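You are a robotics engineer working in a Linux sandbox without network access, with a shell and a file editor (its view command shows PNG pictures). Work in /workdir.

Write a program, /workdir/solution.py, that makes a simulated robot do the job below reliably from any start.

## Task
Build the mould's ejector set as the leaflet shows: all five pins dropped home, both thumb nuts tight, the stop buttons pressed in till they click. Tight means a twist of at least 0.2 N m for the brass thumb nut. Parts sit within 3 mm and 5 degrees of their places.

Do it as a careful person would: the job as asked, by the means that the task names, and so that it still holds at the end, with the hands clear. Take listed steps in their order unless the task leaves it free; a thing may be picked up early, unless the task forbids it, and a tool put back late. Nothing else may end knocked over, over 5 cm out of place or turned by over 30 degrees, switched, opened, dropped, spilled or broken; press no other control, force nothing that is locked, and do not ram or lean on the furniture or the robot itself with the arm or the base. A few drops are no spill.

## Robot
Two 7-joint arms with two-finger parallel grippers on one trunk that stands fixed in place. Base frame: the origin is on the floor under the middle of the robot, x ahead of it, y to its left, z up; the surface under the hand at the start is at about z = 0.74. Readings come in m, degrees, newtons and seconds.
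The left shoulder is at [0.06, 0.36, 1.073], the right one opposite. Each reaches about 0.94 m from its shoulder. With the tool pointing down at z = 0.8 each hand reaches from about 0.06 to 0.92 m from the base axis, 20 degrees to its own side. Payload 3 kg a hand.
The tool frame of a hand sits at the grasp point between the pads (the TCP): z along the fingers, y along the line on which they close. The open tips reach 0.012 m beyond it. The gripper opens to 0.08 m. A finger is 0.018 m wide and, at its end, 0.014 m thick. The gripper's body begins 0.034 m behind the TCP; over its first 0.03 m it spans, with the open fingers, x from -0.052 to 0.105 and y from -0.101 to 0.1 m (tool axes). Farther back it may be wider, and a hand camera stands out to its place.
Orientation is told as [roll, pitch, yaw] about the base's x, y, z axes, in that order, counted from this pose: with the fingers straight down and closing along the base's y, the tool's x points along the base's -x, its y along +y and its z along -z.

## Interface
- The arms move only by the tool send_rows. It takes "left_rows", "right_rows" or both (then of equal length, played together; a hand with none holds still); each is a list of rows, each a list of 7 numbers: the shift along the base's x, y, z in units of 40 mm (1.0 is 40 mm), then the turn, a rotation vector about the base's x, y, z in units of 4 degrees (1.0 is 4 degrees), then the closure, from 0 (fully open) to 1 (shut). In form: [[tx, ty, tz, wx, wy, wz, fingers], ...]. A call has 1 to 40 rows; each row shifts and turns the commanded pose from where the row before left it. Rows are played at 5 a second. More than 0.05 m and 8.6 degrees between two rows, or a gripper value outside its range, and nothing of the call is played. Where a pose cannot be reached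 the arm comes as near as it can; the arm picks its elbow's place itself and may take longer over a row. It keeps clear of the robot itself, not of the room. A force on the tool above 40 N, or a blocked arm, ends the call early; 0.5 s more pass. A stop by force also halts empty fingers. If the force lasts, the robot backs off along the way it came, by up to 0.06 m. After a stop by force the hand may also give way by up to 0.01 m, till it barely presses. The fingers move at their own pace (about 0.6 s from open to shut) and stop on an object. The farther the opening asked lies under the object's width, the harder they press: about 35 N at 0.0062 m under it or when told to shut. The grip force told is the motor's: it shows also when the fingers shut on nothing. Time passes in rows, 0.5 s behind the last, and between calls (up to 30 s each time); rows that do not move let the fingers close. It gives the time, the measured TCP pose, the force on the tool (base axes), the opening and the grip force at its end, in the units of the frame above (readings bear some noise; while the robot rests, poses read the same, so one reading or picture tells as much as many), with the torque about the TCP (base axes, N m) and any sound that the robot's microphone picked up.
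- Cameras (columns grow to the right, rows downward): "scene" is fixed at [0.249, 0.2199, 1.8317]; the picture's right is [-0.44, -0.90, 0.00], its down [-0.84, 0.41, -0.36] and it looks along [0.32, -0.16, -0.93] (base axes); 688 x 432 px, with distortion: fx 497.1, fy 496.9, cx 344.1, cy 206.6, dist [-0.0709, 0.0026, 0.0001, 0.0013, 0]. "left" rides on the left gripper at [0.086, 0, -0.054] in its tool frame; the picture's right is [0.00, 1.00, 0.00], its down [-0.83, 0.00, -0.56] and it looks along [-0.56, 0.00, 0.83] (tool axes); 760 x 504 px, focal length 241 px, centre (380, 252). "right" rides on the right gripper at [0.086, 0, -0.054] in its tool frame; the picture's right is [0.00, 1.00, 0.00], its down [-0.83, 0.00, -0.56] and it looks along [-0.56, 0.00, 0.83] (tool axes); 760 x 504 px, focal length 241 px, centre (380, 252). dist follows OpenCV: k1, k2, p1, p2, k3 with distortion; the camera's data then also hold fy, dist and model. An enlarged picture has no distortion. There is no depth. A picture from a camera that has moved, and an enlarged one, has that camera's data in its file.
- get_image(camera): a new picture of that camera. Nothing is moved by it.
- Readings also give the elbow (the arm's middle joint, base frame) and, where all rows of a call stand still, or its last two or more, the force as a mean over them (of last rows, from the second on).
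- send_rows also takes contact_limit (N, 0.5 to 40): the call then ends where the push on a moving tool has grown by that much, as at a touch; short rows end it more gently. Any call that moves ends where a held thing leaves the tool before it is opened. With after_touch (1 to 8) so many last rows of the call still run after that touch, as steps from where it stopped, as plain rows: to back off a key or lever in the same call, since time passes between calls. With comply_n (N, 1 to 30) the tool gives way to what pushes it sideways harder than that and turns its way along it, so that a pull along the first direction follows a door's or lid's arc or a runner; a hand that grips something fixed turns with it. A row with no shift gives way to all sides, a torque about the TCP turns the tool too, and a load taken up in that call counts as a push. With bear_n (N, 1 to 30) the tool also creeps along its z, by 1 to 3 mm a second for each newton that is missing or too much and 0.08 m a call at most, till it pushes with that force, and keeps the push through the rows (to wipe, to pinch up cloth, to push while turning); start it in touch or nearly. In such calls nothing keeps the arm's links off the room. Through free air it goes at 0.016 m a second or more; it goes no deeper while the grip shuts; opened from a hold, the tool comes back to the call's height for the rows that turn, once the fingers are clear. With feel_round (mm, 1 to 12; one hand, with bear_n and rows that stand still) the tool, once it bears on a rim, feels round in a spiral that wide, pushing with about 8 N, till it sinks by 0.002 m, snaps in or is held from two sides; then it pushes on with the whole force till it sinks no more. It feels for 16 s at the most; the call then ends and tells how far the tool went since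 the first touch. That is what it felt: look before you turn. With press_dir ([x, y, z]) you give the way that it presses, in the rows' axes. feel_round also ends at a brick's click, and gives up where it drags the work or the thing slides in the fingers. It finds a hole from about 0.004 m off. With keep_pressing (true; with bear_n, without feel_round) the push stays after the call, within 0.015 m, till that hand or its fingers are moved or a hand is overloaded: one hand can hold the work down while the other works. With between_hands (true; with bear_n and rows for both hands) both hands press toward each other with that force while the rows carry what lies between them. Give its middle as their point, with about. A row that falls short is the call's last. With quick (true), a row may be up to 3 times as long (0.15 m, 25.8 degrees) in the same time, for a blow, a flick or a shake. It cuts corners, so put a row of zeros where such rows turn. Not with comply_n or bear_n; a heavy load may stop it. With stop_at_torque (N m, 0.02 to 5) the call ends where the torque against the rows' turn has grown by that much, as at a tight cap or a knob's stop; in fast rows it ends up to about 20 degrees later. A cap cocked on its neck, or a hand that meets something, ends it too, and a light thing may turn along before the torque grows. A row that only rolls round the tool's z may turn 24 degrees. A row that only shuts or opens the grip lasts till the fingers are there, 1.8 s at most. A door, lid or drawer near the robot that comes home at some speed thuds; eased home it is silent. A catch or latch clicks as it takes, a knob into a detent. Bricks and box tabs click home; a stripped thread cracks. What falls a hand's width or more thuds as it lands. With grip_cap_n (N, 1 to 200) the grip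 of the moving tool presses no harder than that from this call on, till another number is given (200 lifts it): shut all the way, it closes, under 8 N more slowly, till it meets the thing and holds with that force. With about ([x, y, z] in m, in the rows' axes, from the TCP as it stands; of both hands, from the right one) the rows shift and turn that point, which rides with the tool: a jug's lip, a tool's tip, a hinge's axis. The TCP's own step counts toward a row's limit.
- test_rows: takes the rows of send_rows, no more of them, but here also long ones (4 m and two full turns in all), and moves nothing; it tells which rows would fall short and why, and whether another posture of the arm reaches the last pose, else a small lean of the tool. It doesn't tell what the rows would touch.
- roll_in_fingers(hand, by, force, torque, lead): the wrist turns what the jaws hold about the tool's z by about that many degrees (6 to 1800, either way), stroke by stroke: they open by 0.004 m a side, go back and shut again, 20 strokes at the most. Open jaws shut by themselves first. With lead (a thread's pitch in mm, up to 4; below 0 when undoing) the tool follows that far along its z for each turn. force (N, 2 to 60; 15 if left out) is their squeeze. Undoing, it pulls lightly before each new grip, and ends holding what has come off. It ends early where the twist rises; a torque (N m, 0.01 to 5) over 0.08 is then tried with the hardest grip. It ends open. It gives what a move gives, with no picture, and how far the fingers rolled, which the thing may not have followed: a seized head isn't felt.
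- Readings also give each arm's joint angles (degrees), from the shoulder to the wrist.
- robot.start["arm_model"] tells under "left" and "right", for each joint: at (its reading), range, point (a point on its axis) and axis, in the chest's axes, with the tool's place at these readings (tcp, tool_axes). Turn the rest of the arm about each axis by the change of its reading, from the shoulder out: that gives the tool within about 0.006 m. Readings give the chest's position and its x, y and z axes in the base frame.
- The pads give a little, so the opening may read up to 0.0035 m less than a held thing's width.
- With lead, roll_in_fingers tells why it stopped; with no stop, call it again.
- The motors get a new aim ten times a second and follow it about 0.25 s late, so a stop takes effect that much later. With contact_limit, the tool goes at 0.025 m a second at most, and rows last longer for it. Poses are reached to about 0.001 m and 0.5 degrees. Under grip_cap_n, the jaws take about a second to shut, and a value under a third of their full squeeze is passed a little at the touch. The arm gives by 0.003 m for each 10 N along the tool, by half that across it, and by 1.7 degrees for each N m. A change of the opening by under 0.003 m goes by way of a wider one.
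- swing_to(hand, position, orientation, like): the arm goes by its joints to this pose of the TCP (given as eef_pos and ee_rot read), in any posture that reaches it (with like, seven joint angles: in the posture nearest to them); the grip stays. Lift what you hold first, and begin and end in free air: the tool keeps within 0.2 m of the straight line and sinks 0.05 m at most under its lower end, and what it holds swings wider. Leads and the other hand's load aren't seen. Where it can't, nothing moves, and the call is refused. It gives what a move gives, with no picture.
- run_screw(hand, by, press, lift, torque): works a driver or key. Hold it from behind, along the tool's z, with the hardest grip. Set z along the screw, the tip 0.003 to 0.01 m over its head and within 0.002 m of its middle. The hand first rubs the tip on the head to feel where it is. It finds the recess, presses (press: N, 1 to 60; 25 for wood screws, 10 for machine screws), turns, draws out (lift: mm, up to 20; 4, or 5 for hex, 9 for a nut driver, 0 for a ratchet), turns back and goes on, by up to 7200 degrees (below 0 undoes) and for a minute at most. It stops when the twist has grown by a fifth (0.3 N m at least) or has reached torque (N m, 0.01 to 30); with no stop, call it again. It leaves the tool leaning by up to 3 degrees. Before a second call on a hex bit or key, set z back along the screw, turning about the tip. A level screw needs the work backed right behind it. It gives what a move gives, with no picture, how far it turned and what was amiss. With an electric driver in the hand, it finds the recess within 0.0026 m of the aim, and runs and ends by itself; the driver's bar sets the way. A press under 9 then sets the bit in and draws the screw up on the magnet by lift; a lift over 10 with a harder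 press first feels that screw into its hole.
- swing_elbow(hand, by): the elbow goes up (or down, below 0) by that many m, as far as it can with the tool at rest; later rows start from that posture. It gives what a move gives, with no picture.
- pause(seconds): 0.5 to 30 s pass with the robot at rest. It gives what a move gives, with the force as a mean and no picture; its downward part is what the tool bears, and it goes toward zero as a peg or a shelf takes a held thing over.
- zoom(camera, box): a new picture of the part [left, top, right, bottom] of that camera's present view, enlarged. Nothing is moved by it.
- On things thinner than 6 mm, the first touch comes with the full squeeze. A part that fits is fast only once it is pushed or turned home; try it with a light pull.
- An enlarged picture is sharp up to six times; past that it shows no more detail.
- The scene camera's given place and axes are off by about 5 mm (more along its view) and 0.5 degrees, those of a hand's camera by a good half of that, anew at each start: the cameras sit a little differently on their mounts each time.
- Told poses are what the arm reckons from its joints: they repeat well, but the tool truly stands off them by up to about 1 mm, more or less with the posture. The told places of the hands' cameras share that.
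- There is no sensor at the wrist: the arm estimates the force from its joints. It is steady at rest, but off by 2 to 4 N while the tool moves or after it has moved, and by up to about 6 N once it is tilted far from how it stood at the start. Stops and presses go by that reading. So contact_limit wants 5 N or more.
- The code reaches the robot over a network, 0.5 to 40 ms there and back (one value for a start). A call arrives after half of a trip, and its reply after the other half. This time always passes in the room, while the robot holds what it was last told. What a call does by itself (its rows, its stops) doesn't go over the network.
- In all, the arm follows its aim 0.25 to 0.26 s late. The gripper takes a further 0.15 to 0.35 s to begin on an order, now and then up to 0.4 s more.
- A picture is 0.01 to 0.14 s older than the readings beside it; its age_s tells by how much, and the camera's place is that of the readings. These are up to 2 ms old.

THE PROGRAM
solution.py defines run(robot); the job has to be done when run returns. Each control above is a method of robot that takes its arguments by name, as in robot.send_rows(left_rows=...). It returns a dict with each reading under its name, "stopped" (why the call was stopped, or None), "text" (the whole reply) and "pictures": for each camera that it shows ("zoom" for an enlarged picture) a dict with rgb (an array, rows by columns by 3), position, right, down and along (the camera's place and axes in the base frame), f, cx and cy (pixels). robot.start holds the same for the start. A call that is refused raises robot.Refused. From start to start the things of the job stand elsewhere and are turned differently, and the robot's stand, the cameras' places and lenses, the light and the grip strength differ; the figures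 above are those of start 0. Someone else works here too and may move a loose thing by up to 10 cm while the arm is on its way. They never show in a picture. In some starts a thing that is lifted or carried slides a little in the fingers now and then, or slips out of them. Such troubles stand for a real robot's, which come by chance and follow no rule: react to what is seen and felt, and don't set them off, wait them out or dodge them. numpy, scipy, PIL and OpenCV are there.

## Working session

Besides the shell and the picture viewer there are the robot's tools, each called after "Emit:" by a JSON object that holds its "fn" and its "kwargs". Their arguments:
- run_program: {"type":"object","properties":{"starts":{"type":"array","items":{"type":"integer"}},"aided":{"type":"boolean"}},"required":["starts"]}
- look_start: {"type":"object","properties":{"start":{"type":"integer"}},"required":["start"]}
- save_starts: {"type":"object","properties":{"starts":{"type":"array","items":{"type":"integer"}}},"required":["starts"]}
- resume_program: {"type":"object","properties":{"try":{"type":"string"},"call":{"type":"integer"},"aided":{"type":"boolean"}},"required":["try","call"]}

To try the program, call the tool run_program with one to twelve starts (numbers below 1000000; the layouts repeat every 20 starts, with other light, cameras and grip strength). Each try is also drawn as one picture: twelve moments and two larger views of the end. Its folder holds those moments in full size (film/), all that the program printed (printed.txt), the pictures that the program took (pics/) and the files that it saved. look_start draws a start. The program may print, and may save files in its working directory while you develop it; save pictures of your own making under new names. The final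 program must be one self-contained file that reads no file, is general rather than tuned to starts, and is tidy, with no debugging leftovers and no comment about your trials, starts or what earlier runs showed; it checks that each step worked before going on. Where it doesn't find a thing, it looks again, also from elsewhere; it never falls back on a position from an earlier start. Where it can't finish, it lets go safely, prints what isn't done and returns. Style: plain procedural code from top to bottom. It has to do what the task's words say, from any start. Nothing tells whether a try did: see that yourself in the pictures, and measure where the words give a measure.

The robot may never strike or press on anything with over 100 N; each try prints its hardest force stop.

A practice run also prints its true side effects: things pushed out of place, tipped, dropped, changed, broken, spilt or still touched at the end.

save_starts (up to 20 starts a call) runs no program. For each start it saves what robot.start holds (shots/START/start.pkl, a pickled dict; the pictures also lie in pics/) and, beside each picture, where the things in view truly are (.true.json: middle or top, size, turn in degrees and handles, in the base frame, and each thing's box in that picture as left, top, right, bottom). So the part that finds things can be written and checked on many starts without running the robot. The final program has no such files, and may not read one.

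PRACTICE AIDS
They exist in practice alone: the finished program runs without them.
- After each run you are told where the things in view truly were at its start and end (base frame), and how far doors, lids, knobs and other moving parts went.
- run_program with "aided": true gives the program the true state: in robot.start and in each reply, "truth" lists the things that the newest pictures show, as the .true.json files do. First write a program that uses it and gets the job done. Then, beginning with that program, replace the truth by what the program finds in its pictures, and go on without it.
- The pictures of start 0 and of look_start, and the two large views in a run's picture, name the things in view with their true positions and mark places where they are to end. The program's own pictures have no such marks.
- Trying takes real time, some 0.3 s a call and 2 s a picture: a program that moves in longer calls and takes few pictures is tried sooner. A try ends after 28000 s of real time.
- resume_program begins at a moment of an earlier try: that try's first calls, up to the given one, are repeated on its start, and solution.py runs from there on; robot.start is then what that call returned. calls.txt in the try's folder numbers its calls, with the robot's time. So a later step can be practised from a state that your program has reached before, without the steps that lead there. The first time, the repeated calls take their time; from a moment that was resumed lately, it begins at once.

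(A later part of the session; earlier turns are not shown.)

```bash
cd /workdir; grep -n "def tighten" -B3 -A75 src/d_work.py; grep -n "def resisting_twist" -A32 src/*.py
```

```text
579-    return max(readings[4:]) - np.mean(readings[:4])
580-
581-
582:def tighten(hand, goal):
583-    """Runs the nut that the hand holds on its stud down, gives it two firm strokes more and tries its twist."""
584-    world["held"] = None
585-    low, high = sweep(hand, apply(goal, (0, 0, 22)))
586-    turned, firm = 0.0, 0
587-    if abs(pose_now(hand)[4]) > 3:
588-        let_go(hand, 36)
589-        travel(hand, np.array([*apply(goal, (0, 0, 45)), high, 0, 0]))
590-    elif pose_now(hand)[3] > low + 20:
591-        turned = pose_now(hand)[3] - low
592-        play(hand, twist_rows(-turned, 12, 1), stop_at_torque=0.6)
593-    while turned < 2 * NUT_TURN:
594-        world["closure"][hand] = closure = 1 - 36 / 80
595-        play(hand, [[0] * 6 + [closure]] * 2 + twist_rows(high - pose_now(hand)[3], 23, closure))
596-        start = np.array([*apply(goal, (0, 0, 16 + max(NUT_TURN - turned, 0) / 360)), high, 0, 0])
597-        if abs(pose_now(hand) - start).max() > 1.2:
598-            glide(hand, start, step=8)
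599-            settle(hand, start, within=0.6)
600-        tight = firm >= 2 and resisting_twist(hand) >= 0.2
601-        set_opening(hand, 0)
602-        if opening_now(hand) < 15:
603-            world["lost_at"] = goal[:3, 3]
604-            let_go(hand, 36)
605-            raise Mishap("the nut is not on its stud")
606-        if tight:
607-            return
608-        firm += turned > NUT_TURN
609-        play(hand, twist_rows(low - pose_now(hand)[3], 23, 1), stop_at_torque=0.6)
610-        turned += max(high - pose_now(hand)[3], 12)
611-    raise Trouble("the nut does not come tight")
612-
613-
614-def clicked():
615-    """Whether one more button has been heard to snap in than are known to be built in."""
616-    return world["clicks"] > sum(kind == "button" for kind, _ in world["built"])
617-
618-
619-def press(hand):
620-    """Presses on the button under the hand, harder and harder, till it clicks."""
621-    for force in (14, 22, 30):
622-        if not clicked():
623-            stay(hand, 8, bear_n=force)
624-
625-
626-def push_home(hand, kind, place):
627-    """Pushes a part down with the fingertips; astride the post, if it is a spring."""
628-    opening, top = 13 * (kind == "spring"), apply(seat(place), (0, 0, SIZE[kind][2] + 15))
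629-    poses = [frame(*top, yaw) for yaw in range(0, 360, 10)]
630-    pose = pose_of(hand, first_in_reach(hand, poses, DOWN, opening, obstacles(also=[(kind, seat(place))])) @ DOWN)
631-    glide(hand, raised(pose_now(hand), top[2] + 70))
632-    set_opening(hand, opening)
633-    travel(hand, raised(pose, top[2] + 70))
634-    glide(hand, raised(pose, top[2] - 5), step=5, contact_limit=10)
635-    if kind == "button" and pose_now(hand)[2] < top[2] + 4:
636-        press(hand)
637-    glide(hand, raised(pose_now(hand), top[2] + 50), step=12)
638-    set_opening(hand, 40)
639-
640-
641-def sits_right(hand, kind, place):
642-    """Whether the hand's camera shows a part down in its place."""
643-    goal = seat(place)
644-    view = look(hand, around(kind, goal, 15))
645-    if kind == "spring":
646-        fits = [fit_outline(view, kind, goal, outline, [0, 1, 2]) for outline in patches(view, kind)]
647-        return any(misfit < 0.8 and abs(seen - goal)[:3, 3].max() < 4 for seen, misfit in fits)
648-    seen, share = fit(view, kind, goal, (3, 3, 0, 0 if kind in ROUND else 1, 0, 0))
649-    return share > 0.35 and distance(seen[:, 3], goal[:, 3]) < 2.5 and has_colour(view, kind, seen)
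650-
651-
652-def check(hand, kind, place):
653-    """Makes sure that a part is home, with a push if need be. A part that has got away is a mishap."""
654-    if (kind != "button" or clicked()) and sits_right(hand, kind, place):
655-        return
656-    if kind != "nut":
657-        push_home(hand, kind, place)
src/d_work.py:571:def resisting_twist(hand):
src/d_work.py-572-    """Turns the nut on in small steps; returns the greatest twist that it bore, in N m."""
src/d_work.py-573-    readings = []
src/d_work.py-574-    for opening, steps in ((36, 4), (0, 12)):
src/d_work.py-575-        set_opening(hand, opening)
src/d_work.py-576-        for _ in range(steps):
src/d_work.py-577-            play(hand, twist_rows(-3, 1.6, world["closure"][hand]))
src/d_work.py-578-            readings.append(world["reading"][hand + "_ft_torque"][2])
src/d_work.py-579-    return max(readings[4:]) - np.mean(readings[:4])
src/d_work.py-580-
src/d_work.py-581-
src/d_work.py-582-def tighten(hand, goal):
src/d_work.py-583-    """Runs the nut that the hand holds on its stud down, gives it two firm strokes more and tries its twist."""
src/d_work.py-584-    world["held"] = None
src/d_work.py-585-    low, high = sweep(hand, apply(goal, (0, 0, 22)))
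src/d_work.py-586-    turned, firm = 0.0, 0
src/d_work.py-587-    if abs(pose_now(hand)[4]) > 3:
src/d_work.py-588-        let_go(hand, 36)
src/d_work.py-589-        travel(hand, np.array([*apply(goal, (0, 0, 45)), high, 0, 0]))
src/d_work.py-590-    elif pose_now(hand)[3] > low + 20:
src/d_work.py-591-        turned = pose_now(hand)[3] - low
src/d_work.py-592-        play(hand, twist_rows(-turned, 12, 1), stop_at_torque=0.6)
src/d_work.py-593-    while turned < 2 * NUT_TURN:
src/d_work.py-594-        world["closure"][hand] = closure = 1 - 36 / 80
src/d_work.py-595-        play(hand, [[0] * 6 + [closure]] * 2 + twist_rows(high - pose_now(hand)[3], 23, closure))
src/d_work.py-596-        start = np.array([*apply(goal, (0, 0, 16 + max(NUT_TURN - turned, 0) / 360)), high, 0, 0])
src/d_work.py-597-        if abs(pose_now(hand) - start).max() > 1.2:
src/d_work.py-598-            glide(hand, start, step=8)
src/d_work.py-599-            settle(hand, start, within=0.6)
src/d_work.py-600-        tight = firm >= 2 and resisting_twist(hand) >= 0.2
src/d_work.py-601-        set_opening(hand, 0)
src/d_work.py-602-        if opening_now(hand) < 15:
src/d_work.py-603-            world["lost_at"] = goal[:3, 3]
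--
src/z_dev.py:49:def resisting_twist(hand):
src/z_dev.py-50-    out = _twist(hand); print("   twist", round(out, 2)); return out
src/z_dev.py-51-_sits = sits_right
src/z_dev.py-52-def sits_right(hand, kind, place):
src/z_dev.py-53-    out = _sits(hand, kind, place); print("   twist check" if out else "CHECK FAILED", kind); return out
src/z_dev.py-54-_survey = survey
src/z_dev.py-55-def survey(*a, **k):
src/z_dev.py-56-    _survey(*a, **k); print("survey #%d" % _L["n"], {k: [(*p[:2, 3].round().astype(int).tolist(), round(heading(p))) for p in v] for k, v in world["things"].items() if v})
src/z_dev.py-57-_build = build
src/z_dev.py-58-def build(kind, place):
src/z_dev.py-59-    _L["snap"][_L["n"]] = _copy.deepcopy({k: v for k, v in world.items() if k not in ("robot", "reading")})
src/z_dev.py-60-    print("== %s %s  #%d t=%.0f" % (kind, place, _L["n"], world["reading"]["clock"])); return _build(kind, place)
src/z_dev.py-61-_take = take
src/z_dev.py-62-def take(way):
src/z_dev.py-63-    print("   got plan #%d" % _L["n"], way["kind"], way["hand"], "rest", rest_of(way["kind"], way["pose"]), middle_of(way["kind"], way["pose"]).round(), "cost %.0f" % way["cost"], "aside" if way["goals"] else "")
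src/z_dev.py-64-    _take(way); print("   got #%d" % _L["n"], way["hand"], pose_now(way["hand"]).round(1), "w %.1f" % opening_now(way["hand"]))
src/z_dev.py-65-_shove = shove
src/z_dev.py-66-def shove(push):
src/z_dev.py-67-    print("PUSH", push["kind"], push["hand"], push["far"], push["line"].round(2)[:2], pose_of(push["hand"], push["tool"]).round(), push["opening"]); _shove(push)
src/z_dev.py-68-    print("   got pushed", [middle_of(push["kind"], p).round() for p in loose(push["kind"])])
src/z_dev.py-69-_refine = refine
src/z_dev.py-70-def refine(view, kind, pose, reach):
src/z_dev.py-71-    out = _refine(view, kind, pose, reach)
src/z_dev.py-72-    if kind == "spring" or out is None: print("    fit #%d refine" % view["n"], kind, None if out is None else (out - pose)[:3, 3])
src/z_dev.py-73-    return out
src/z_dev.py-74-_examine = examine
src/z_dev.py-75-def examine(view, kind):
src/z_dev.py-76-    out = _examine(view, kind); print("    fit #%d examine" % view["n"], kind, [(rest_of(kind, p), middle_of(kind, p).round(), abs(p[2, :3]).max().round(3)) for p in out]); return out
src/z_dev.py-77-_identify = identify
src/z_dev.py-78-def identify(hand, kind, point):
src/z_dev.py-79-    _L["quiet"] = True; out = _identify(hand, kind, point); _L["quiet"] = False
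src/z_dev.py-80-    _L["log"].append(("identify", _L["n"], kind, point, out, _copy.deepcopy({k: v for k, v in world.items() if k not in ("robot", "reading")})))
src/z_dev.py-81-    print("    fit #%d identify" % _L["n"], kind, point.round(), None if out is None else (rest_of(kind, out), middle_of(kind, out).round())); return out
```

```bash
cd /workdir; tail -150 runs/051_start141/calls.txt | cut -c1-220; ls runs/051_start141/pics | tail -30
```

```text
286 423.6 s send_rows
287 424.9 s send_rows
288 427.9 s send_rows
289 431.4 s send_rows
290 432.7 s send_rows
291 435.6 s send_rows
292 439.1 s send_rows
293 440.1 s send_rows
294 441.0 s send_rows
295 442.3 s send_rows
296 445.2 s send_rows
297 449.0 s send_rows
298 449.9 s send_rows
299 451.2 s send_rows
300 454.1 s send_rows
301 457.7 s send_rows
302 458.6 s send_rows
303 459.5 s send_rows
304 460.4 s send_rows
305 461.4 s send_rows
306 462.3 s send_rows
307 463.2 s send_rows
308 464.5 s send_rows
309 465.4 s send_rows
310 466.4 s send_rows
311 467.3 s send_rows
312 468.2 s send_rows
313 469.1 s send_rows
314 470.1 s send_rows
315 471.0 s send_rows
316 471.9 s send_rows
317 472.9 s send_rows
318 473.8 s send_rows
319 474.7 s send_rows
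320 475.6 s send_rows
321 476.5 s send_rows
322 479.1 s send_rows
323 482.9 s send_rows
324 483.8 s send_rows
325 484.7 s send_rows
326 485.7 s send_rows
327 486.6 s send_rows
328 487.5 s send_rows
329 488.8 s send_rows
330 489.8 s send_rows
331 490.7 s send_rows
332 491.6 s send_rows
333 492.5 s send_rows
334 493.4 s send_rows
335 494.4 s send_rows
336 495.3 s send_rows
337 496.2 s send_rows
338 497.1 s send_rows
339 498.1 s send_rows
340 499.0 s send_rows
341 499.9 s send_rows
342 500.9 s send_rows
343 503.5 s send_rows
344 507.0 s send_rows
345 507.9 s send_rows
346 508.8 s send_rows
347 509.8 s send_rows
348 510.7 s send_rows
349 511.6 s send_rows
350 512.5 s send_rows
351 513.5 s send_rows
352 514.8 s send_rows
353 515.7 s send_rows
354 516.6 s send_rows
355 517.6 s send_rows
356 518.5 s send_rows
357 519.4 s send_rows
358 520.3 s send_rows
359 521.2 s send_rows
360 522.2 s send_rows
361 523.1 s send_rows
362 524.0 s send_rows
363 525.0 s send_rows
364 525.9 s send_rows
365 526.8 s send_rows
366 529.3 s send_rows
367 533.0 s send_rows
368 534.0 s send_rows
369 534.9 s send_rows
370 535.8 s send_rows
371 536.7 s send_rows
372 537.7 s send_rows
373 539.0 s send_rows
374 539.9 s send_rows
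375 540.8 s send_rows
376 541.8 s send_rows
377 542.7 s send_rows
378 543.6 s send_rows
379 544.5 s send_rows
380 545.5 s send_rows
381 546.4 s send_rows
382 547.3 s send_rows
383 548.2 s send_rows
384 549.1 s send_rows
385 550.1 s send_rows
386 551.0 s send_rows
387 553.5 s send_rows
388 557.2 s send_rows
389 558.2 s send_rows
390 559.1 s send_rows
391 560.0 s send_rows
392 561.0 s send_rows
393 561.9 s send_rows
394 562.8 s send_rows
395 564.1 s send_rows
396 565.0 s send_rows
397 566.0 s send_rows
398 566.9 s send_rows
399 567.8 s send_rows
400 568.7 s send_rows
401 569.7 s send_rows
402 570.6 s send_rows
403 571.5 s send_rows
404 572.4 s send_rows
405 573.4 s send_rows
406 574.3 s send_rows
407 575.2 s send_rows
408 576.1 s send_rows
409 578.6 s send_rows
410 582.2 s send_rows
411 583.1 s send_rows
412 584.0 s send_rows
413 585.0 s send_rows
414 585.9 s send_rows
415 586.8 s send_rows
416 587.7 s send_rows
417 588.6 s send_rows
418 590.0 s send_rows
419 590.9 s send_rows
420 591.8 s send_rows
421 592.7 s send_rows
422 593.7 s send_rows
423 594.6 s send_rows
424 595.5 s send_rows
425 596.4 s send_rows
426 597.4 s send_rows
427 598.3 s send_rows
428 599.2 s send_rows
429 600.1 s send_rows
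430 601.1 s send_rows
431 602.0 s send_rows
432 604.5 s send_rows
433 605.8 s send_rows
434 607.4 s send_rows
435 611.5 s send_rows
217_zoom.json
217_zoom.png
220_zoom.json
220_zoom.png
229_zoom.json
229_zoom.png
239_zoom.json
239_zoom.png
242_zoom.json
242_zoom.png
245_zoom.json
245_zoom.png
253_zoom.json
253_zoom.png
255_zoom.json
255_zoom.png
261_zoom.json
261_zoom.png
265_zoom.json
265_zoom.png
268_zoom.json
268_zoom.png
276_zoom.json
276_zoom.png
278_zoom.json
278_zoom.png
282_zoom.json
282_zoom.png
289_zoom.json
289_zoom.png
```

```bash
cd /workdir; cat src/d_work.py
```

```text
# ---------------------------------------------------------------- getting to know the table

def survey():
    """Looks the table over from above with both hands, from further places while something is missing."""
    views = []
    stations = [("left", 520, 120), ("left", 560, 420), ("right", 440, -100), ("right", 560, -420),
                ("right", 650, -200), ("right", 380, -380), ("left", 670, 380), ("left", 380, 300), ("left", 600, 100)]
    for number, (hand, x, y) in enumerate(stations):
        if number >= 4 and all(len(loose(kind)) >= wanted(kind) for kind in FREE_STANDING):
            break
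        pose = np.array([0, 0, 0, 0, 20, 0], float)
        pose[:3] = (x, y, TABLE + (480 if number < 4 else 420)) - apply(tool_of(pose), CAMERA_AT)
        head_for(hand, pose)
        views.append(look(hand))
        if number == 3:
            world["things"]["leaflet"] = [find_leaflet(views)[0]]
        for kinds in (FIXTURES, MOVABLE):
            for view in views if number == 3 else views[-1:] if number > 3 else []:
                notice(view, kinds)
    if not loose("core"):
        raise Trouble("the core plate is not to be seen")


def over(hand, point, z, yaw=None, turns=(0, 25, -25, 50, -50, 80, -80, 115, -115, 150, -150)):
    """A pose with the tool straight down over a point and the camera seeing it, as near to a yaw as there is room."""
    yaw = pose_now(hand)[3] if yaw is None else yaw
    inward = np.array([60, 360 * SIDE[hand]]) - point[:2]
    blocks, best, least = obstacles(), None, np.inf
    for back, turn in itertools.product((0, 25, -25, 50, -50, 90, -90), turns):
        tool = tool_of([*(point[:2] + back * inward / np.linalg.norm(inward)), z, yaw + turn, 0, 0])
        cost = abs(turn) / 10 + abs(back) / 4
        if cost < least:
            hidden = not unhidden(apply(tool, CAMERA_AT), point, blocks).all()
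            cost += pose_cost(hand, tool, hand_points(80), blocks) + 20 * hidden
        if cost < least:
            best, least = pose_of(hand, tool), cost
    return best


def look_down(hand, point, z, yaw=None, half=170):
    """A view from over a point of all within some distance of it, or None if the hand cannot get there."""
    spot = over(hand, point, z, yaw)
    if spot is None or not head_for(hand, spot):
        return None
    field = half * corners((-0.85, -1.1, 0), (0.75, 1.1, 0))
    return look(hand, apply(frame(*point[:2], TABLE + 30, spot[3]), field))


def hand_for(point):
    """The hand at work, unless the point is well on the other one's side."""
    return world["busy"] if SIDE[world["busy"]] * point[1] > -120 else HANDS[int(point[1] < 0)]


def explain(sightings, core):
    """The camera's correction and the core plate's x, y and yaw that best fit sightings of holes, and the misfit."""

    def misses(values):
        found = [0.015 * values[:3], 0.2 * values[3:6]]
        for view, hole, pixel in sightings:
            point = apply(frame(values[6], values[7], TABLE, values[8]), hole)
            seen = project(camera_view(view["raw"], view["tool"], values[:6]), point)
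            found.append((seen - pixel) * np.linalg.norm(point - view["at"]) / view["f"])
        return np.concatenate(found)

    solved = least_squares(misses, np.r_[np.zeros(6), core[:2, 3], heading(core)], loss="soft_l1", f_scale=0.2)
    return solved.x, np.sqrt(np.mean(solved.fun[6:] ** 2))


def calibrate(hand):
    """Works out how a hand's camera truly sits, from four views of the core plate's holes that agree."""
    holes = np.array([(x, y, CORE_TOP - TABLE) for x, y in PIN_HOLES + [(0, 0)]], float)
    groups = []
    for turn, rise, ahead, aside in ((0, 200, 0, 90), (-85, 100, 50, -60), (10, 95, -20, -70), (95, 150, 30, 70),
                                     (-10, 200, 0, 70), (40, 150, 0, 0), (-50, 170, 20, 50), (80, 120, 0, -50)):
        core = world["things"]["core"][0]
        yaw = middle_yaw(hand, core[:3, 3]) + turn * SIDE[hand]
        point = apply(frame(*core[:2, 3], CORE_TOP + 60, yaw), (ahead, aside, 0))
        pose = over(hand, point, CORE_TOP + rise, yaw, (0, 15, -15, 30, -30))
        if pose is None or not head_for(hand, pose):
            continue
        view = look(hand, around("core", core, -25))
        found = find_core(view) or find_core(look(hand))
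        if not found:
            continue
        if distance(found[0][:, 3], core[:, 3]) > 20:
            groups = []
        core = world["things"]["core"][0] = turned_like(found[0], core)
        seen = [(view, hole, hole_pixel(view, apply(core, hole))) for hole in holes]
        seen = [sighting for sighting in seen if sighting[2] is not None]
        if len(seen) >= 4:
            groups.append(seen)
            fits = [explain(sum(some, []), core) for some in itertools.combinations(groups, min(len(groups), 4))]
            values, misfit = min(fits, key=lambda option: option[1])
            if len(groups) >= 4 and misfit < 0.22:
                break
    if len(groups) < 3:
        raise Trouble("the %s camera could not see the core plate's holes" % hand)
    world["correction"][hand] = values[:6]
    world["things"]["core"] = [frame(*values[6:8], TABLE, values[8])]


def search(kind, others=FREE_STANDING):
    """Looks for a missing part: round where it was last known, then all over the table."""
    last, known = world["lost_at"], len(loose(kind))
    grid = sorted(itertools.product((330, 540, 750), range(-540, 541, 180)), key=lambda place: distance(place, last))
    for number, (x, y) in enumerate([last[:2], last[:2], *grid]):
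        hand = hand_for((x, y))
        world["closure"][hand] = 0.0
        yaw = middle_yaw(hand, (x, y)) + (-70, 70)[number % 2]
        view = look_down(hand, np.array([x, y, CORE_TOP + 70]), TABLE + 280, yaw, 230)
        if view:
            notice(view, others)
            for pose in examine(view, kind) if kind in HANDLING and len(loose(kind)) <= known else []:
                remember(kind, pose)
        if len(loose(kind)) > known:
            return


# ---------------------------------------------------------------- planning how to take a part

def tip_depth(pitch):
    """How far the fingertips reach under the grasp point."""
    return 12 * np.cos(np.radians(pitch)) + 9 * abs(np.sin(np.radians(pitch)))


def grasps(kind, rest):
    """Ways to hold a part in one of its rests: its handling, the tool's pose in its frame, and a cost."""
    handling, found = HANDLING[kind], []
    if rest == "upright":
        pitches = (0,) if kind in PINS else (0, 12, -12, 24, -24) + (36, 48) * (kind in ROUND)
        shifts = {"green": (0, 8, -8, 16, -16), "rail": (0, 10, -10)}.get(kind, (0,))
        for pitch, shift in itertools.product(pitches, shifts):
            tool = tool_of([shift, 0, handling["height"] - 12 + tip_depth(pitch), 90 * (kind == "red"), pitch, 0])
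            cost = {"nut": 0.4, "button": 4}.get(kind, 0) * abs(pitch) + 0.6 * abs(shift)
            found.append(dict(handling, tool=tool, cost=cost, least=handling["width"] - 4))
        return found
    flat = inverse(resting(kind, rest, 0, 0, 0, 0))
    for along, height, yaw, pitch, width, drop in FALLEN.get((kind, rest), []):
        tool = flat @ tool_of([along, 0, height + tip_depth(pitch), yaw, pitch, 0])
        found.append(dict(handling, tool=tool, cost=0, width=width, least=width - 4, wide=width + 18, loose=width + 12,
                          drop=drop, slack=min(handling["slack"], (handling["entry"] - (drop or 0)) / 2)))
    return found


def rough_grasps(kind, rest):
    """Ways to get any hold at all of a round part that is hemmed in, so as to bring it into the open."""
    flat, found = inverse(resting(kind, rest, 0, 0, 0, 0)), []
    width = SIZE[kind][0] if rest == "upright" else np.hypot(*SIZE[kind][1:])
    height = HANDLING[kind]["height"] - 12 if rest == "upright" else 3.5
    for shift, yaw, pitch in itertools.product((0, -6, 6), range(0, 360, 15), range(-24, 57, 8)):
        tool = flat @ frame(0, 0, 0, yaw) @ tool_of([shift + pitch / 7, 0, height + tip_depth(pitch), 0, pitch, 0])
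        found.append(dict(HANDLING[kind], tool=tool, cost=2 * abs(shift) + abs(wrap(yaw, 90)) / 2,
                          width=width, least=4, wide=width + 7, loose=width + 7, drop=None))
    return found


def ranked(hand, poses, tool, opening, blocks):
    """Those poses of a part at which the hand can hold it by a grasp, cheapest first, as (cost, pose)."""
    yaw, options = pose_now(hand)[3], []
    for pose in poses:
        cost = pose_cost(hand, pose @ tool, hand_points(opening), blocks)
        if cost < np.inf:
            options.append((cost + abs(pose_of(hand, pose @ tool)[3] - yaw) / 40, pose))
    return sorted(options, key=lambda option: option[0])


def first_in_reach(hand, poses, tool, opening, blocks):
    """The cheapest of those poses that the robot, too, says it can reach."""
    for _, pose in ranked(hand, poses, tool, opening, blocks)[:8]:
        if in_reach(hand, pose @ tool):
            return pose
        world["failed"].append((hand, pose @ tool))
    raise Mishap("the %s hand cannot reach there" % hand)


def can_take(poses, holds, blocks):
    return any(ranked(hand, poses, grasp["tool"], grasp["wide"], blocks) for hand in HANDS for grasp in holds)


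def ways_to_take(poses, holds, blocks):
    """The grasps by which either hand can take a part, cheapest first. poses are the part's twins."""
    found = []
    for hand, grasp in itertools.product(HANDS, holds):
        for cost, pose in ranked(hand, poses, grasp["tool"], grasp["wide"], blocks)[:1]:
            cost += grasp["cost"] + 2 * (hand != world["busy"]) + max(-SIDE[hand] * pose[1, 3], 0) / 40
            found.append(dict(grasp, cost=cost, hand=hand, yaw=pose_of(hand, pose @ grasp["tool"])[3]))
    return sorted(found, key=lambda way: way["cost"])


def plan(takings, goals, seated, blocks):
    """The cheapest way to bring a part by one of those grasps to one of some goals; None if there is none."""
    best = {"cost": np.inf}
    for way in takings:
        if way["cost"] < best["cost"] and not (seated and way["drop"] is None):
            lifted = [frame(0, 0, way["drop"] if seated else 0) @ goal for goal in goals]
            for cost, _ in ranked(way["hand"], lifted, way["tool"], way["loose"], blocks)[:1]:
                if way["cost"] + cost < best["cost"]:
                    best = dict(way, cost=way["cost"] + cost, goals=None if seated else goals)
    return best if best["cost"] < np.inf else None


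def open_ground(kind, pose, blocks):
    """A few places on the table that have much room round them and are not far from a part."""
    grid = np.array(list(itertools.product(range(420, 751, 15), range(-450, 451, 15), [TABLE + 1])))
    room = np.min([beyond(grid, block) for block in blocks[1:]], axis=0) - SIZE[kind][0] / 2
    score = np.minimum(room, 120) - np.linalg.norm(grid - pose[:3, 3], axis=1) / 12
    places = []
    for k in np.argsort(-score):
        if room[k] > 10 and all(distance(grid[k], other) > 100 for other in places):
            places.append(grid[k, :2])
    return places[:6 if kind in ROUND else 3]


def stands(kind, rest, pose, blocks):
    """Poses in the open for a part to be set down in; a round one that is to lie must be easy to take again."""
    places = list(itertools.product(open_ground(kind, pose, blocks), range(0, 360, 20)))
    after = "lying" if rest == "tipping" else rest
    if kind in ROUND and after in ("lying", "leaning"):
        again = grasps(kind, after)[:1]
        places = [(point, yaw) for point, yaw in places if all(
            can_take([resting(kind, after, *point, TABLE, yaw + off)], again, blocks) for off in (-15, 15))]
    found = [resting(kind, rest, *point, TABLE, yaw) for point, yaw in places]
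    return found + [stand @ frame(0, 0, 0, 180) for stand in found if rest != "upright"]


def way_for(kind, pose, goal=None, but=()):
    """A plan to build a part in; failing that, to stand it up or out in the open; else None."""
    blocks, now = obstacles([(kind, pose), *but]), rest_of(kind, pose)
    poses, holds = twins(kind, pose), grasps(kind, now)
    choices = [] if goal is None else [(poses, holds, None)]
    if kind not in PINS:
        choices += [(poses, holds, rest) for rest in dict.fromkeys(("upright", "on_end", "tipping", now))
                    if rest in RESTS[kind] and (rest, now) != ("tipping", "upright")]
    if kind in ROUND and kind not in PINS:
        choices.append(([pose], rough_grasps(kind, now), now))
    for detours, (poses, holds, rest) in enumerate(choices):
        takings = ways_to_take(poses, holds, blocks)
        if takings:
            goals = twins(kind, goal) if rest is None else stands(kind, rest, pose, blocks)
            way = plan(takings, goals, rest is None, blocks)
            if way:
                return dict(way, kind=kind, pose=pose, detours=detours)
    return None


def shut_in(rail, steps):
    """Whether a loose rail, if a little nearer to the set than thought, could no longer be taken after these steps."""
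    inward = (seat((0, 0, 0)) - rail)[:2, 3]
    rail = frame(*10 * inward / max(np.linalg.norm(inward), 1), 0) @ rail
    blocks = obstacles(movables(), [(kind, seat(place)) for kind, place in steps])
    return not can_take(twins("rail", rail), grasps("rail", rest_of("rail", rail)), blocks)


def way_to_make_room(kind, pose, goal):
    """A plan to move away a loose part that hems this one in, or None."""
    for name, other in movables():
        if 15 < distance(other[:, 3], pose[:, 3]) < 250 and way_for(kind, pose, goal, but=[(name, other)]):
            way = way_for(name, other)
            if way:
                return way
    return None


def pushes(kind, pose):
    """Ways to slide a thing straight along the table with the fingertips, a fixture only a little."""
    own, blocks = columns(kind, pose)[0], obstacles()
    beside = blocks[(blocks != own).any(1)]
    ahead = blocks[(blocks[:, 6] == TABLE) | (beyond(blocks[:, [0, 1, 7]], own) > 0)]
    body, origin, found = apply(pose, box_points(*bounds(kind), 15)), world["pushed_from"].get(kind, pose)[:, 3], []
    least = np.minimum(gaps(body, ahead) - 2, 3)
    low, high = np.minimum(body.min(0) - 8, (400, -560, 0)), np.maximum(body.max(0) + 8, (850, 560, 0))
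    tips = TABLE + {"core": 56, "rack": 23}.get(kind, max(own[6] - TABLE - 40, 4))
    for side in range(4):
        line, deep, broad = frame(0, 0, 0, own[2] + 90 * side)[:3, 0], own[3 + side % 2], own[4 - side % 2]
        room = next((far for far in range(5, 230, 10) if (gaps(body + far * line, ahead) < least).any()
                     or (body + far * line < low).any() or (body + far * line > high).any()), 230)
        for hand, turn, pitch in itertools.product(HANDS, range(0, 360, 90), (0, -24, 24, 45, 55)):
            opening = 0 if turn % 180 else round(np.clip(2 * broad - 34, 0, 48))
            tool = tool_of([0, 0, tips + tip_depth(pitch), own[2] + 90 * side + turn, pitch, 0])
< truncated lines 280-417 >
..., pose, goal)
    if way is None:
        shove(push_to_make_room(kind, pose, goal))
        return False
    take(way)
    if way["goals"]:
        set_down(way["goals"])
    return not way["goals"]


# ---------------------------------------------------------------- putting a part down or in

def measure_grip():
    """Sees how a plate or a rail lies in the fingers now; it may have slid. Round parts find their way by feel."""
    held = world["held"]
    kind, tool = held["kind"], tool_now(held["hand"])
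    if kind not in ROUND:
        view = look(held["hand"], around(kind, tool @ held["grip"], 6), past_load=False)
        seen, share = fit(view, kind, tool @ held["grip"], (7, 0.5, 7, 0.3, 7, 0.3), about=tool)
        if share > 0.4:
            held["grip"] = inverse(tool) @ seen


def holding_at(pose, rise):
    """The pose of the hand that has the held part this far over a pose."""
    return pose_of(world["held"]["hand"], frame(0, 0, rise) @ pose @ inverse(world["held"]["grip"]))


def lower(goal, high, low):
    """Lowers the held part from one height over a goal to another, feeling round for the way in where it is stopped."""
    held = world["held"]
    hand, start, end = held["hand"], holding_at(goal, high), holding_at(goal, low)[2]
    glide(hand, start)
    settle(hand, start, held["grip"][:3, 3])
    for feels in range(3):
        if feels:
            stay(hand, 3, bear_n=8, feel_round=4, press_dir=[0, 0, -1])
        if pose_now(hand)[2] > end + held["slack"] or not feels:
            glide(hand, raised(pose_now(hand), end - 3 * (low < 10)), step=4, contact_limit=8)
        if pose_now(hand)[2] < end + held["slack"]:
            return True
    return False


def let_go(hand, opening, top=TABLE):
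    """Opens the fingers and raises them clear of what they held."""
    world["held"] = None
    set_opening(hand, opening)
    glide(hand, raised(pose_now(hand), max(pose_now(hand)[2] + 40, top + 25)), step=12)


def set_down(goals):
    """Stands the held part in one of these poses, on the table or in the pin block."""
    held = world["held"]
    hand, kind = held["hand"], held["kind"]
    goal = first_in_reach(hand, goals, inverse(held["grip"]), held["loose"], obstacles())
    high = clear_of_all(hand, holding_at(goal, 15))[2] - holding_at(goal, 0)[2]
    travel(hand, holding_at(goal, high))
    measure_grip()
    lower(goal, high, 0)
    let_go(hand, held["loose"], summit(kind, goal))
    world["lost_at"] = middle_of(kind, goal)
    if upright(goal) or kind not in ROUND:  # else it may roll, and has to be looked for
        remember(kind, goal)


def put_back():
    """Returns a part that is still in the hand to where it came from, or at least down onto what is under it."""
    held = world["held"]
    try:
        set_down([held["pose"]] + twins(held["kind"], held["pose"]))
    except Mishap:
        if world["held"]:
            world["held"], world["lost_at"] = None, pose_now(held["hand"])[:3]
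            glide(held["hand"], raised(pose_now(held["hand"]), TABLE), step=5, contact_limit=8)
            let_go(held["hand"], held["loose"])


def aim(hand, kind, place):
    """Measures the set from where the hand is; returns the seat at a place, or None if the set does not show there."""
    guide = HANDLING[kind]["guide"]
    goal, pose = seat(place), seat((0, 0, {"core": TABLE, "red": RED_TOP - 12, "green": RED_TOP}[guide]))
    mouth = frame(*goal[:2, 3], pose[2, 3] + SIZE[guide][2], heading(goal))
    close_up = apply(mouth, corners((-45, -45, 0), (45, 45, 0)))
    view = look(hand, around(guide, pose, 8) if guide == "core" or kind == "green" else close_up)
    seen, share = fit(view, guide, pose, (4, 4, 1.2, 1.5, 0, 0))
    if share <= 0.35:
        return None
    found = seen @ inverse(pose) @ goal
    if distance(found[:, 3], goal[:, 3]) > 1.5:
        world["things"]["core"] = [frame(*seen[:2, 3], TABLE, heading(seen))]
    return found


def locate_set(hand):
    """Looks for the core plate anew, in case it has been moved."""
    core = world["things"]["core"][0]
    view = look_down(hand, apply(core, (0, 0, 160)), CORE_TOP + 220, half=220)
    rough = hunt(view, "core", "upright", TABLE) if view else []
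    fits = [fit(view, "core", pose, (3, 3, 0, 2, 0, 0)) for pose in rough]
    seen, _ = max(fits + [(core, 0.5)], key=lambda option: option[1])
    world["things"]["core"] = [turned_like(seen, core)]


def insert(place):
    """Brings the held part over its seat and lowers it till it is in; returns the seat as measured."""
    held = world["held"]
    hand, kind, high = held["hand"], held["kind"], held["entry"] + 8
    lifted = frame(0, 0, held["drop"]) @ seat(place)
    twin = first_in_reach(hand, twins(kind, lifted), inverse(held["grip"]), held["loose"], obstacles())
    turn = inverse(lifted) @ twin
    spot = holding_at(seat(place) @ turn, high + 4)
    spot[2] += max(place[2] + 80 - apply(tool_of(spot), CAMERA_AT)[2], 0)
    if kind not in ROUND:  # a long part would hide the set from right over it
        tool = tool_of(spot)
        outward = tool[:2, 3] - seat((0, 0, 0))[:2, 3] if kind == "rail" else (200, 0) - tool[:2, 3]
        back, aside = {"red": (55, 0), "green": (30, 75), "rail": (30, 45)}[kind]
        tool = tool @ frame(-back, aside * np.sign(tool[:2, 1] @ outward), 0)
        spot = clear_of_all(hand, raised(pose_of(hand, tool), spot[2] + 35))
    for _ in range(2):
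        head_for(hand, spot)
        goal = aim(hand, kind, place)
        if goal is None:
            locate_set(hand)
            goal = seat(place)
        if abs(pose_now(hand) - holding_at(goal @ turn, high)).max() > 9:
            travel(hand, holding_at(goal @ turn, high + 4))
        measure_grip()
        if lower(goal @ turn, high, held["drop"]):
            return goal
        glide(hand, raised(pose_now(hand), holding_at(goal @ turn, high + 4)[2]), step=12)
    raise Mishap("the %s does not go in" % kind)


# ---------------------------------------------------------------- tightening, pressing and checking

def sweep(hand, point):
    """The lowest and highest yaw between which the open hand can turn freely over a point."""
    points, blocks, middle = hand_points(36), obstacles(), middle_yaw(hand, point)
    yaws = middle + np.arange(-132, 133, 12)
    free = [gaps(apply(tool_of([*point, yaw, 0, 0]), points), blocks).min() > 1 for yaw in yaws]
    runs = [list(group) for is_free, group in itertools.groupby(zip(yaws, free), lambda pair: pair[1]) if is_free]
    if not runs:
        raise Trouble("there is no room to turn the nut")
    longest = max(runs, key=len)
    return longest[0][0], longest[-1][0]


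def twist_rows(angle, step, closure):
    """Rows that turn the hand about its own axis; shut on a nut, it sinks with the thread."""
    count = int(np.ceil(abs(angle) / step + 1e-6))
    return [[0, 0, (angle / 360 if closure == 1 else 0) / 40 / count, 0, 0, angle / 4 / count, closure]] * count


def resisting_twist(hand):
    """Turns the nut on in small steps; returns the greatest twist that it bore, in N m."""
    readings = []
    for opening, steps in ((36, 4), (0, 12)):
        set_opening(hand, opening)
        for _ in range(steps):
            play(hand, twist_rows(-3, 1.6, world["closure"][hand]))
            readings.append(world["reading"][hand + "_ft_torque"][2])
    return max(readings[4:]) - np.mean(readings[:4])


def tighten(hand, goal):
    """Runs the nut that the hand holds on its stud down, gives it two firm strokes more and tries its twist."""
    world["held"] = None
    low, high = sweep(hand, apply(goal, (0, 0, 22)))
    turned, firm = 0.0, 0
    if abs(pose_now(hand)[4]) > 3:
        let_go(hand, 36)
        travel(hand, np.array([*apply(goal, (0, 0, 45)), high, 0, 0]))
    elif pose_now(hand)[3] > low + 20:
        turned = pose_now(hand)[3] - low
        play(hand, twist_rows(-turned, 12, 1), stop_at_torque=0.6)
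    while turned < 2 * NUT_TURN:
        world["closure"][hand] = closure = 1 - 36 / 80
        play(hand, [[0] * 6 + [closure]] * 2 + twist_rows(high - pose_now(hand)[3], 23, closure))
        start = np.array([*apply(goal, (0, 0, 16 + max(NUT_TURN - turned, 0) / 360)), high, 0, 0])
        if abs(pose_now(hand) - start).max() > 1.2:
            glide(hand, start, step=8)
            settle(hand, start, within=0.6)
        tight = firm >= 2 and resisting_twist(hand) >= 0.2
        set_opening(hand, 0)
        if opening_now(hand) < 15:
            world["lost_at"] = goal[:3, 3]
            let_go(hand, 36)
            raise Mishap("the nut is not on its stud")
        if tight:
            return
        firm += turned > NUT_TURN
        play(hand, twist_rows(low - pose_now(hand)[3], 23, 1), stop_at_torque=0.6)
        turned += max(high - pose_now(hand)[3], 12)
    raise Trouble("the nut does not come tight")


def clicked():
    """Whether one more button has been heard to snap in than are known to be built in."""
    return world["clicks"] > sum(kind == "button" for kind, _ in world["built"])


def press(hand):
    """Presses on the button under the hand, harder and harder, till it clicks."""
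    for force in (14, 22, 30):
        if not clicked():
            stay(hand, 8, bear_n=force)


def push_home(hand, kind, place):
    """Pushes a part down with the fingertips; astride the post, if it is a spring."""
    opening, top = 13 * (kind == "spring"), apply(seat(place), (0, 0, SIZE[kind][2] + 15))
    poses = [frame(*top, yaw) for yaw in range(0, 360, 10)]
    pose = pose_of(hand, first_in_reach(hand, poses, DOWN, opening, obstacles(also=[(kind, seat(place))])) @ DOWN)
    glide(hand, raised(pose_now(hand), top[2] + 70))
    set_opening(hand, opening)
    travel(hand, raised(pose, top[2] + 70))
    glide(hand, raised(pose, top[2] - 5), step=5, contact_limit=10)
    if kind == "button" and pose_now(hand)[2] < top[2] + 4:
        press(hand)
    glide(hand, raised(pose_now(hand), top[2] + 50), step=12)
    set_opening(hand, 40)


def sits_right(hand, kind, place):
    """Whether the hand's camera shows a part down in its place."""
    goal = seat(place)
    view = look(hand, around(kind, goal, 15))
    if kind == "spring":
        fits = [fit_outline(view, kind, goal, outline, [0, 1, 2]) for outline in patches(view, kind)]
        return any(misfit < 0.8 and abs(seen - goal)[:3, 3].max() < 4 for seen, misfit in fits)
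    seen, share = fit(view, kind, goal, (3, 3, 0, 0 if kind in ROUND else 1, 0, 0))
    return share > 0.35 and distance(seen[:, 3], goal[:, 3]) < 2.5 and has_colour(view, kind, seen)


def check(hand, kind, place):
    """Makes sure that a part is home, with a push if need be. A part that has got away is a mishap."""
    if (kind != "button" or clicked()) and sits_right(hand, kind, place):
        return
    if kind != "nut":
        push_home(hand, kind, place)
    if clicked() if kind == "button" else sits_right(hand, kind, place):
        return
    count, world["lost_at"] = len(loose(kind)), middle_of(kind, seat(place))
    world["built"].append((kind, place))  # so that it is not found again where it belongs
    search(kind, others=())
    world["built"].pop()
    if len(loose(kind)) > count:
        raise Mishap("the %s is not in its place" % kind)
    print("Not sure that the %s is home." % kind)


# ---------------------------------------------------------------- the job

def build(kind, place):
    """One step of the leaflet, tried again after each mishap."""
    for _ in range(20):
        try:
            if kind == "red" and any(shut_in(rail, STEPS[:-2]) for rail in loose("rail")):
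                fetch("rail", None)
                continue
            if not fetch(kind, seat(place)):
                continue
            held = world["held"]
            goal = insert(place)
            if kind == "nut":
                tighten(held["hand"], goal)
            if kind == "button" and lean(tool_now(held["hand"])) < 5:
                press(held["hand"])
            let_go(held["hand"], held["loose"])
            check(held["hand"], kind, place)
            world["built"].append((kind, place))
            return
        except (Mishap, world["robot"].Refused) as mishap:
            print("Trying again:", mishap)
            if world["held"]:
                put_back()
    raise Trouble("the %s could not be put in" % kind)


def secure_buttons():
    """Presses the buttons in again if one has been heard to pop out."""
    buttons = [step for step in STEPS if step[0] == "button"]
    for kind, place in buttons:
        if world["clicks"] < len(buttons):
            world["built"].remove((kind, place))
            push_home(hand_for(seat(place)[:, 3]), kind, place)
            world["built"].append((kind, place))
    if world["clicks"] < len(buttons):
        print("Not done: a stop button has not been heard to click.")


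def give_up(trouble):
    """Lets go safely and says what is not done."""
    hand = world["busy"]
    with contextlib.suppress(Mishap, world["robot"].Refused):
        if world["held"]:
            put_back()
        else:
            let_go(hand, opening_now(hand) + 10)
    print("Stopped: %s." % trouble)
    for kind, place in STEPS:
        if (kind, place) not in world["built"]:
            print("Not done: the %s at %g, %g mm from the core plate's middle." % (kind, *place[:2]))


def set_up(robot):
    world.clear()
    world.update(
        robot=robot,
        reading=robot.start,
        busy="right",                                         # the hand at work; the other one is parked
        held=None,                                            # the plan by which it holds a part
        closure={hand: 0.0 for hand in HANDS},
        correction={hand: np.zeros(6) for hand in HANDS},     # how each camera sits off its told place
        balance={},                                           # each camera's white balance
        things={kind: [] for kind in SIZE},                   # poses of what stands on the table
        racked={kind: list(slots) for kind, slots in RACK_SLOTS.items()},
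        built=[],
        clicks=0,                                             # buttons heard to snap in and not to pop out
        failed=[],                                            # poses of a hand that led to a mishap
        pushed_from={},                                       # where a thing stood before it was first slid
        lost_at=np.r_[(TABLE_LOW + TABLE_HIGH) / 2, TABLE],   # where a search begins
        doubted=np.zeros(3))                                  # where a part last failed to show


def run(robot):
    set_up(robot)
    try:
        survey()
        for hand in HANDS:
            calibrate(hand)
        if not loose("rack"):
            search("rack")
        for kind, place in STEPS:
            build(kind, place)
        secure_buttons()
    except Exception as trouble:  # whatever went wrong, the hand must not be left holding or pressing
        give_up(trouble)
    park(world["busy"])
```

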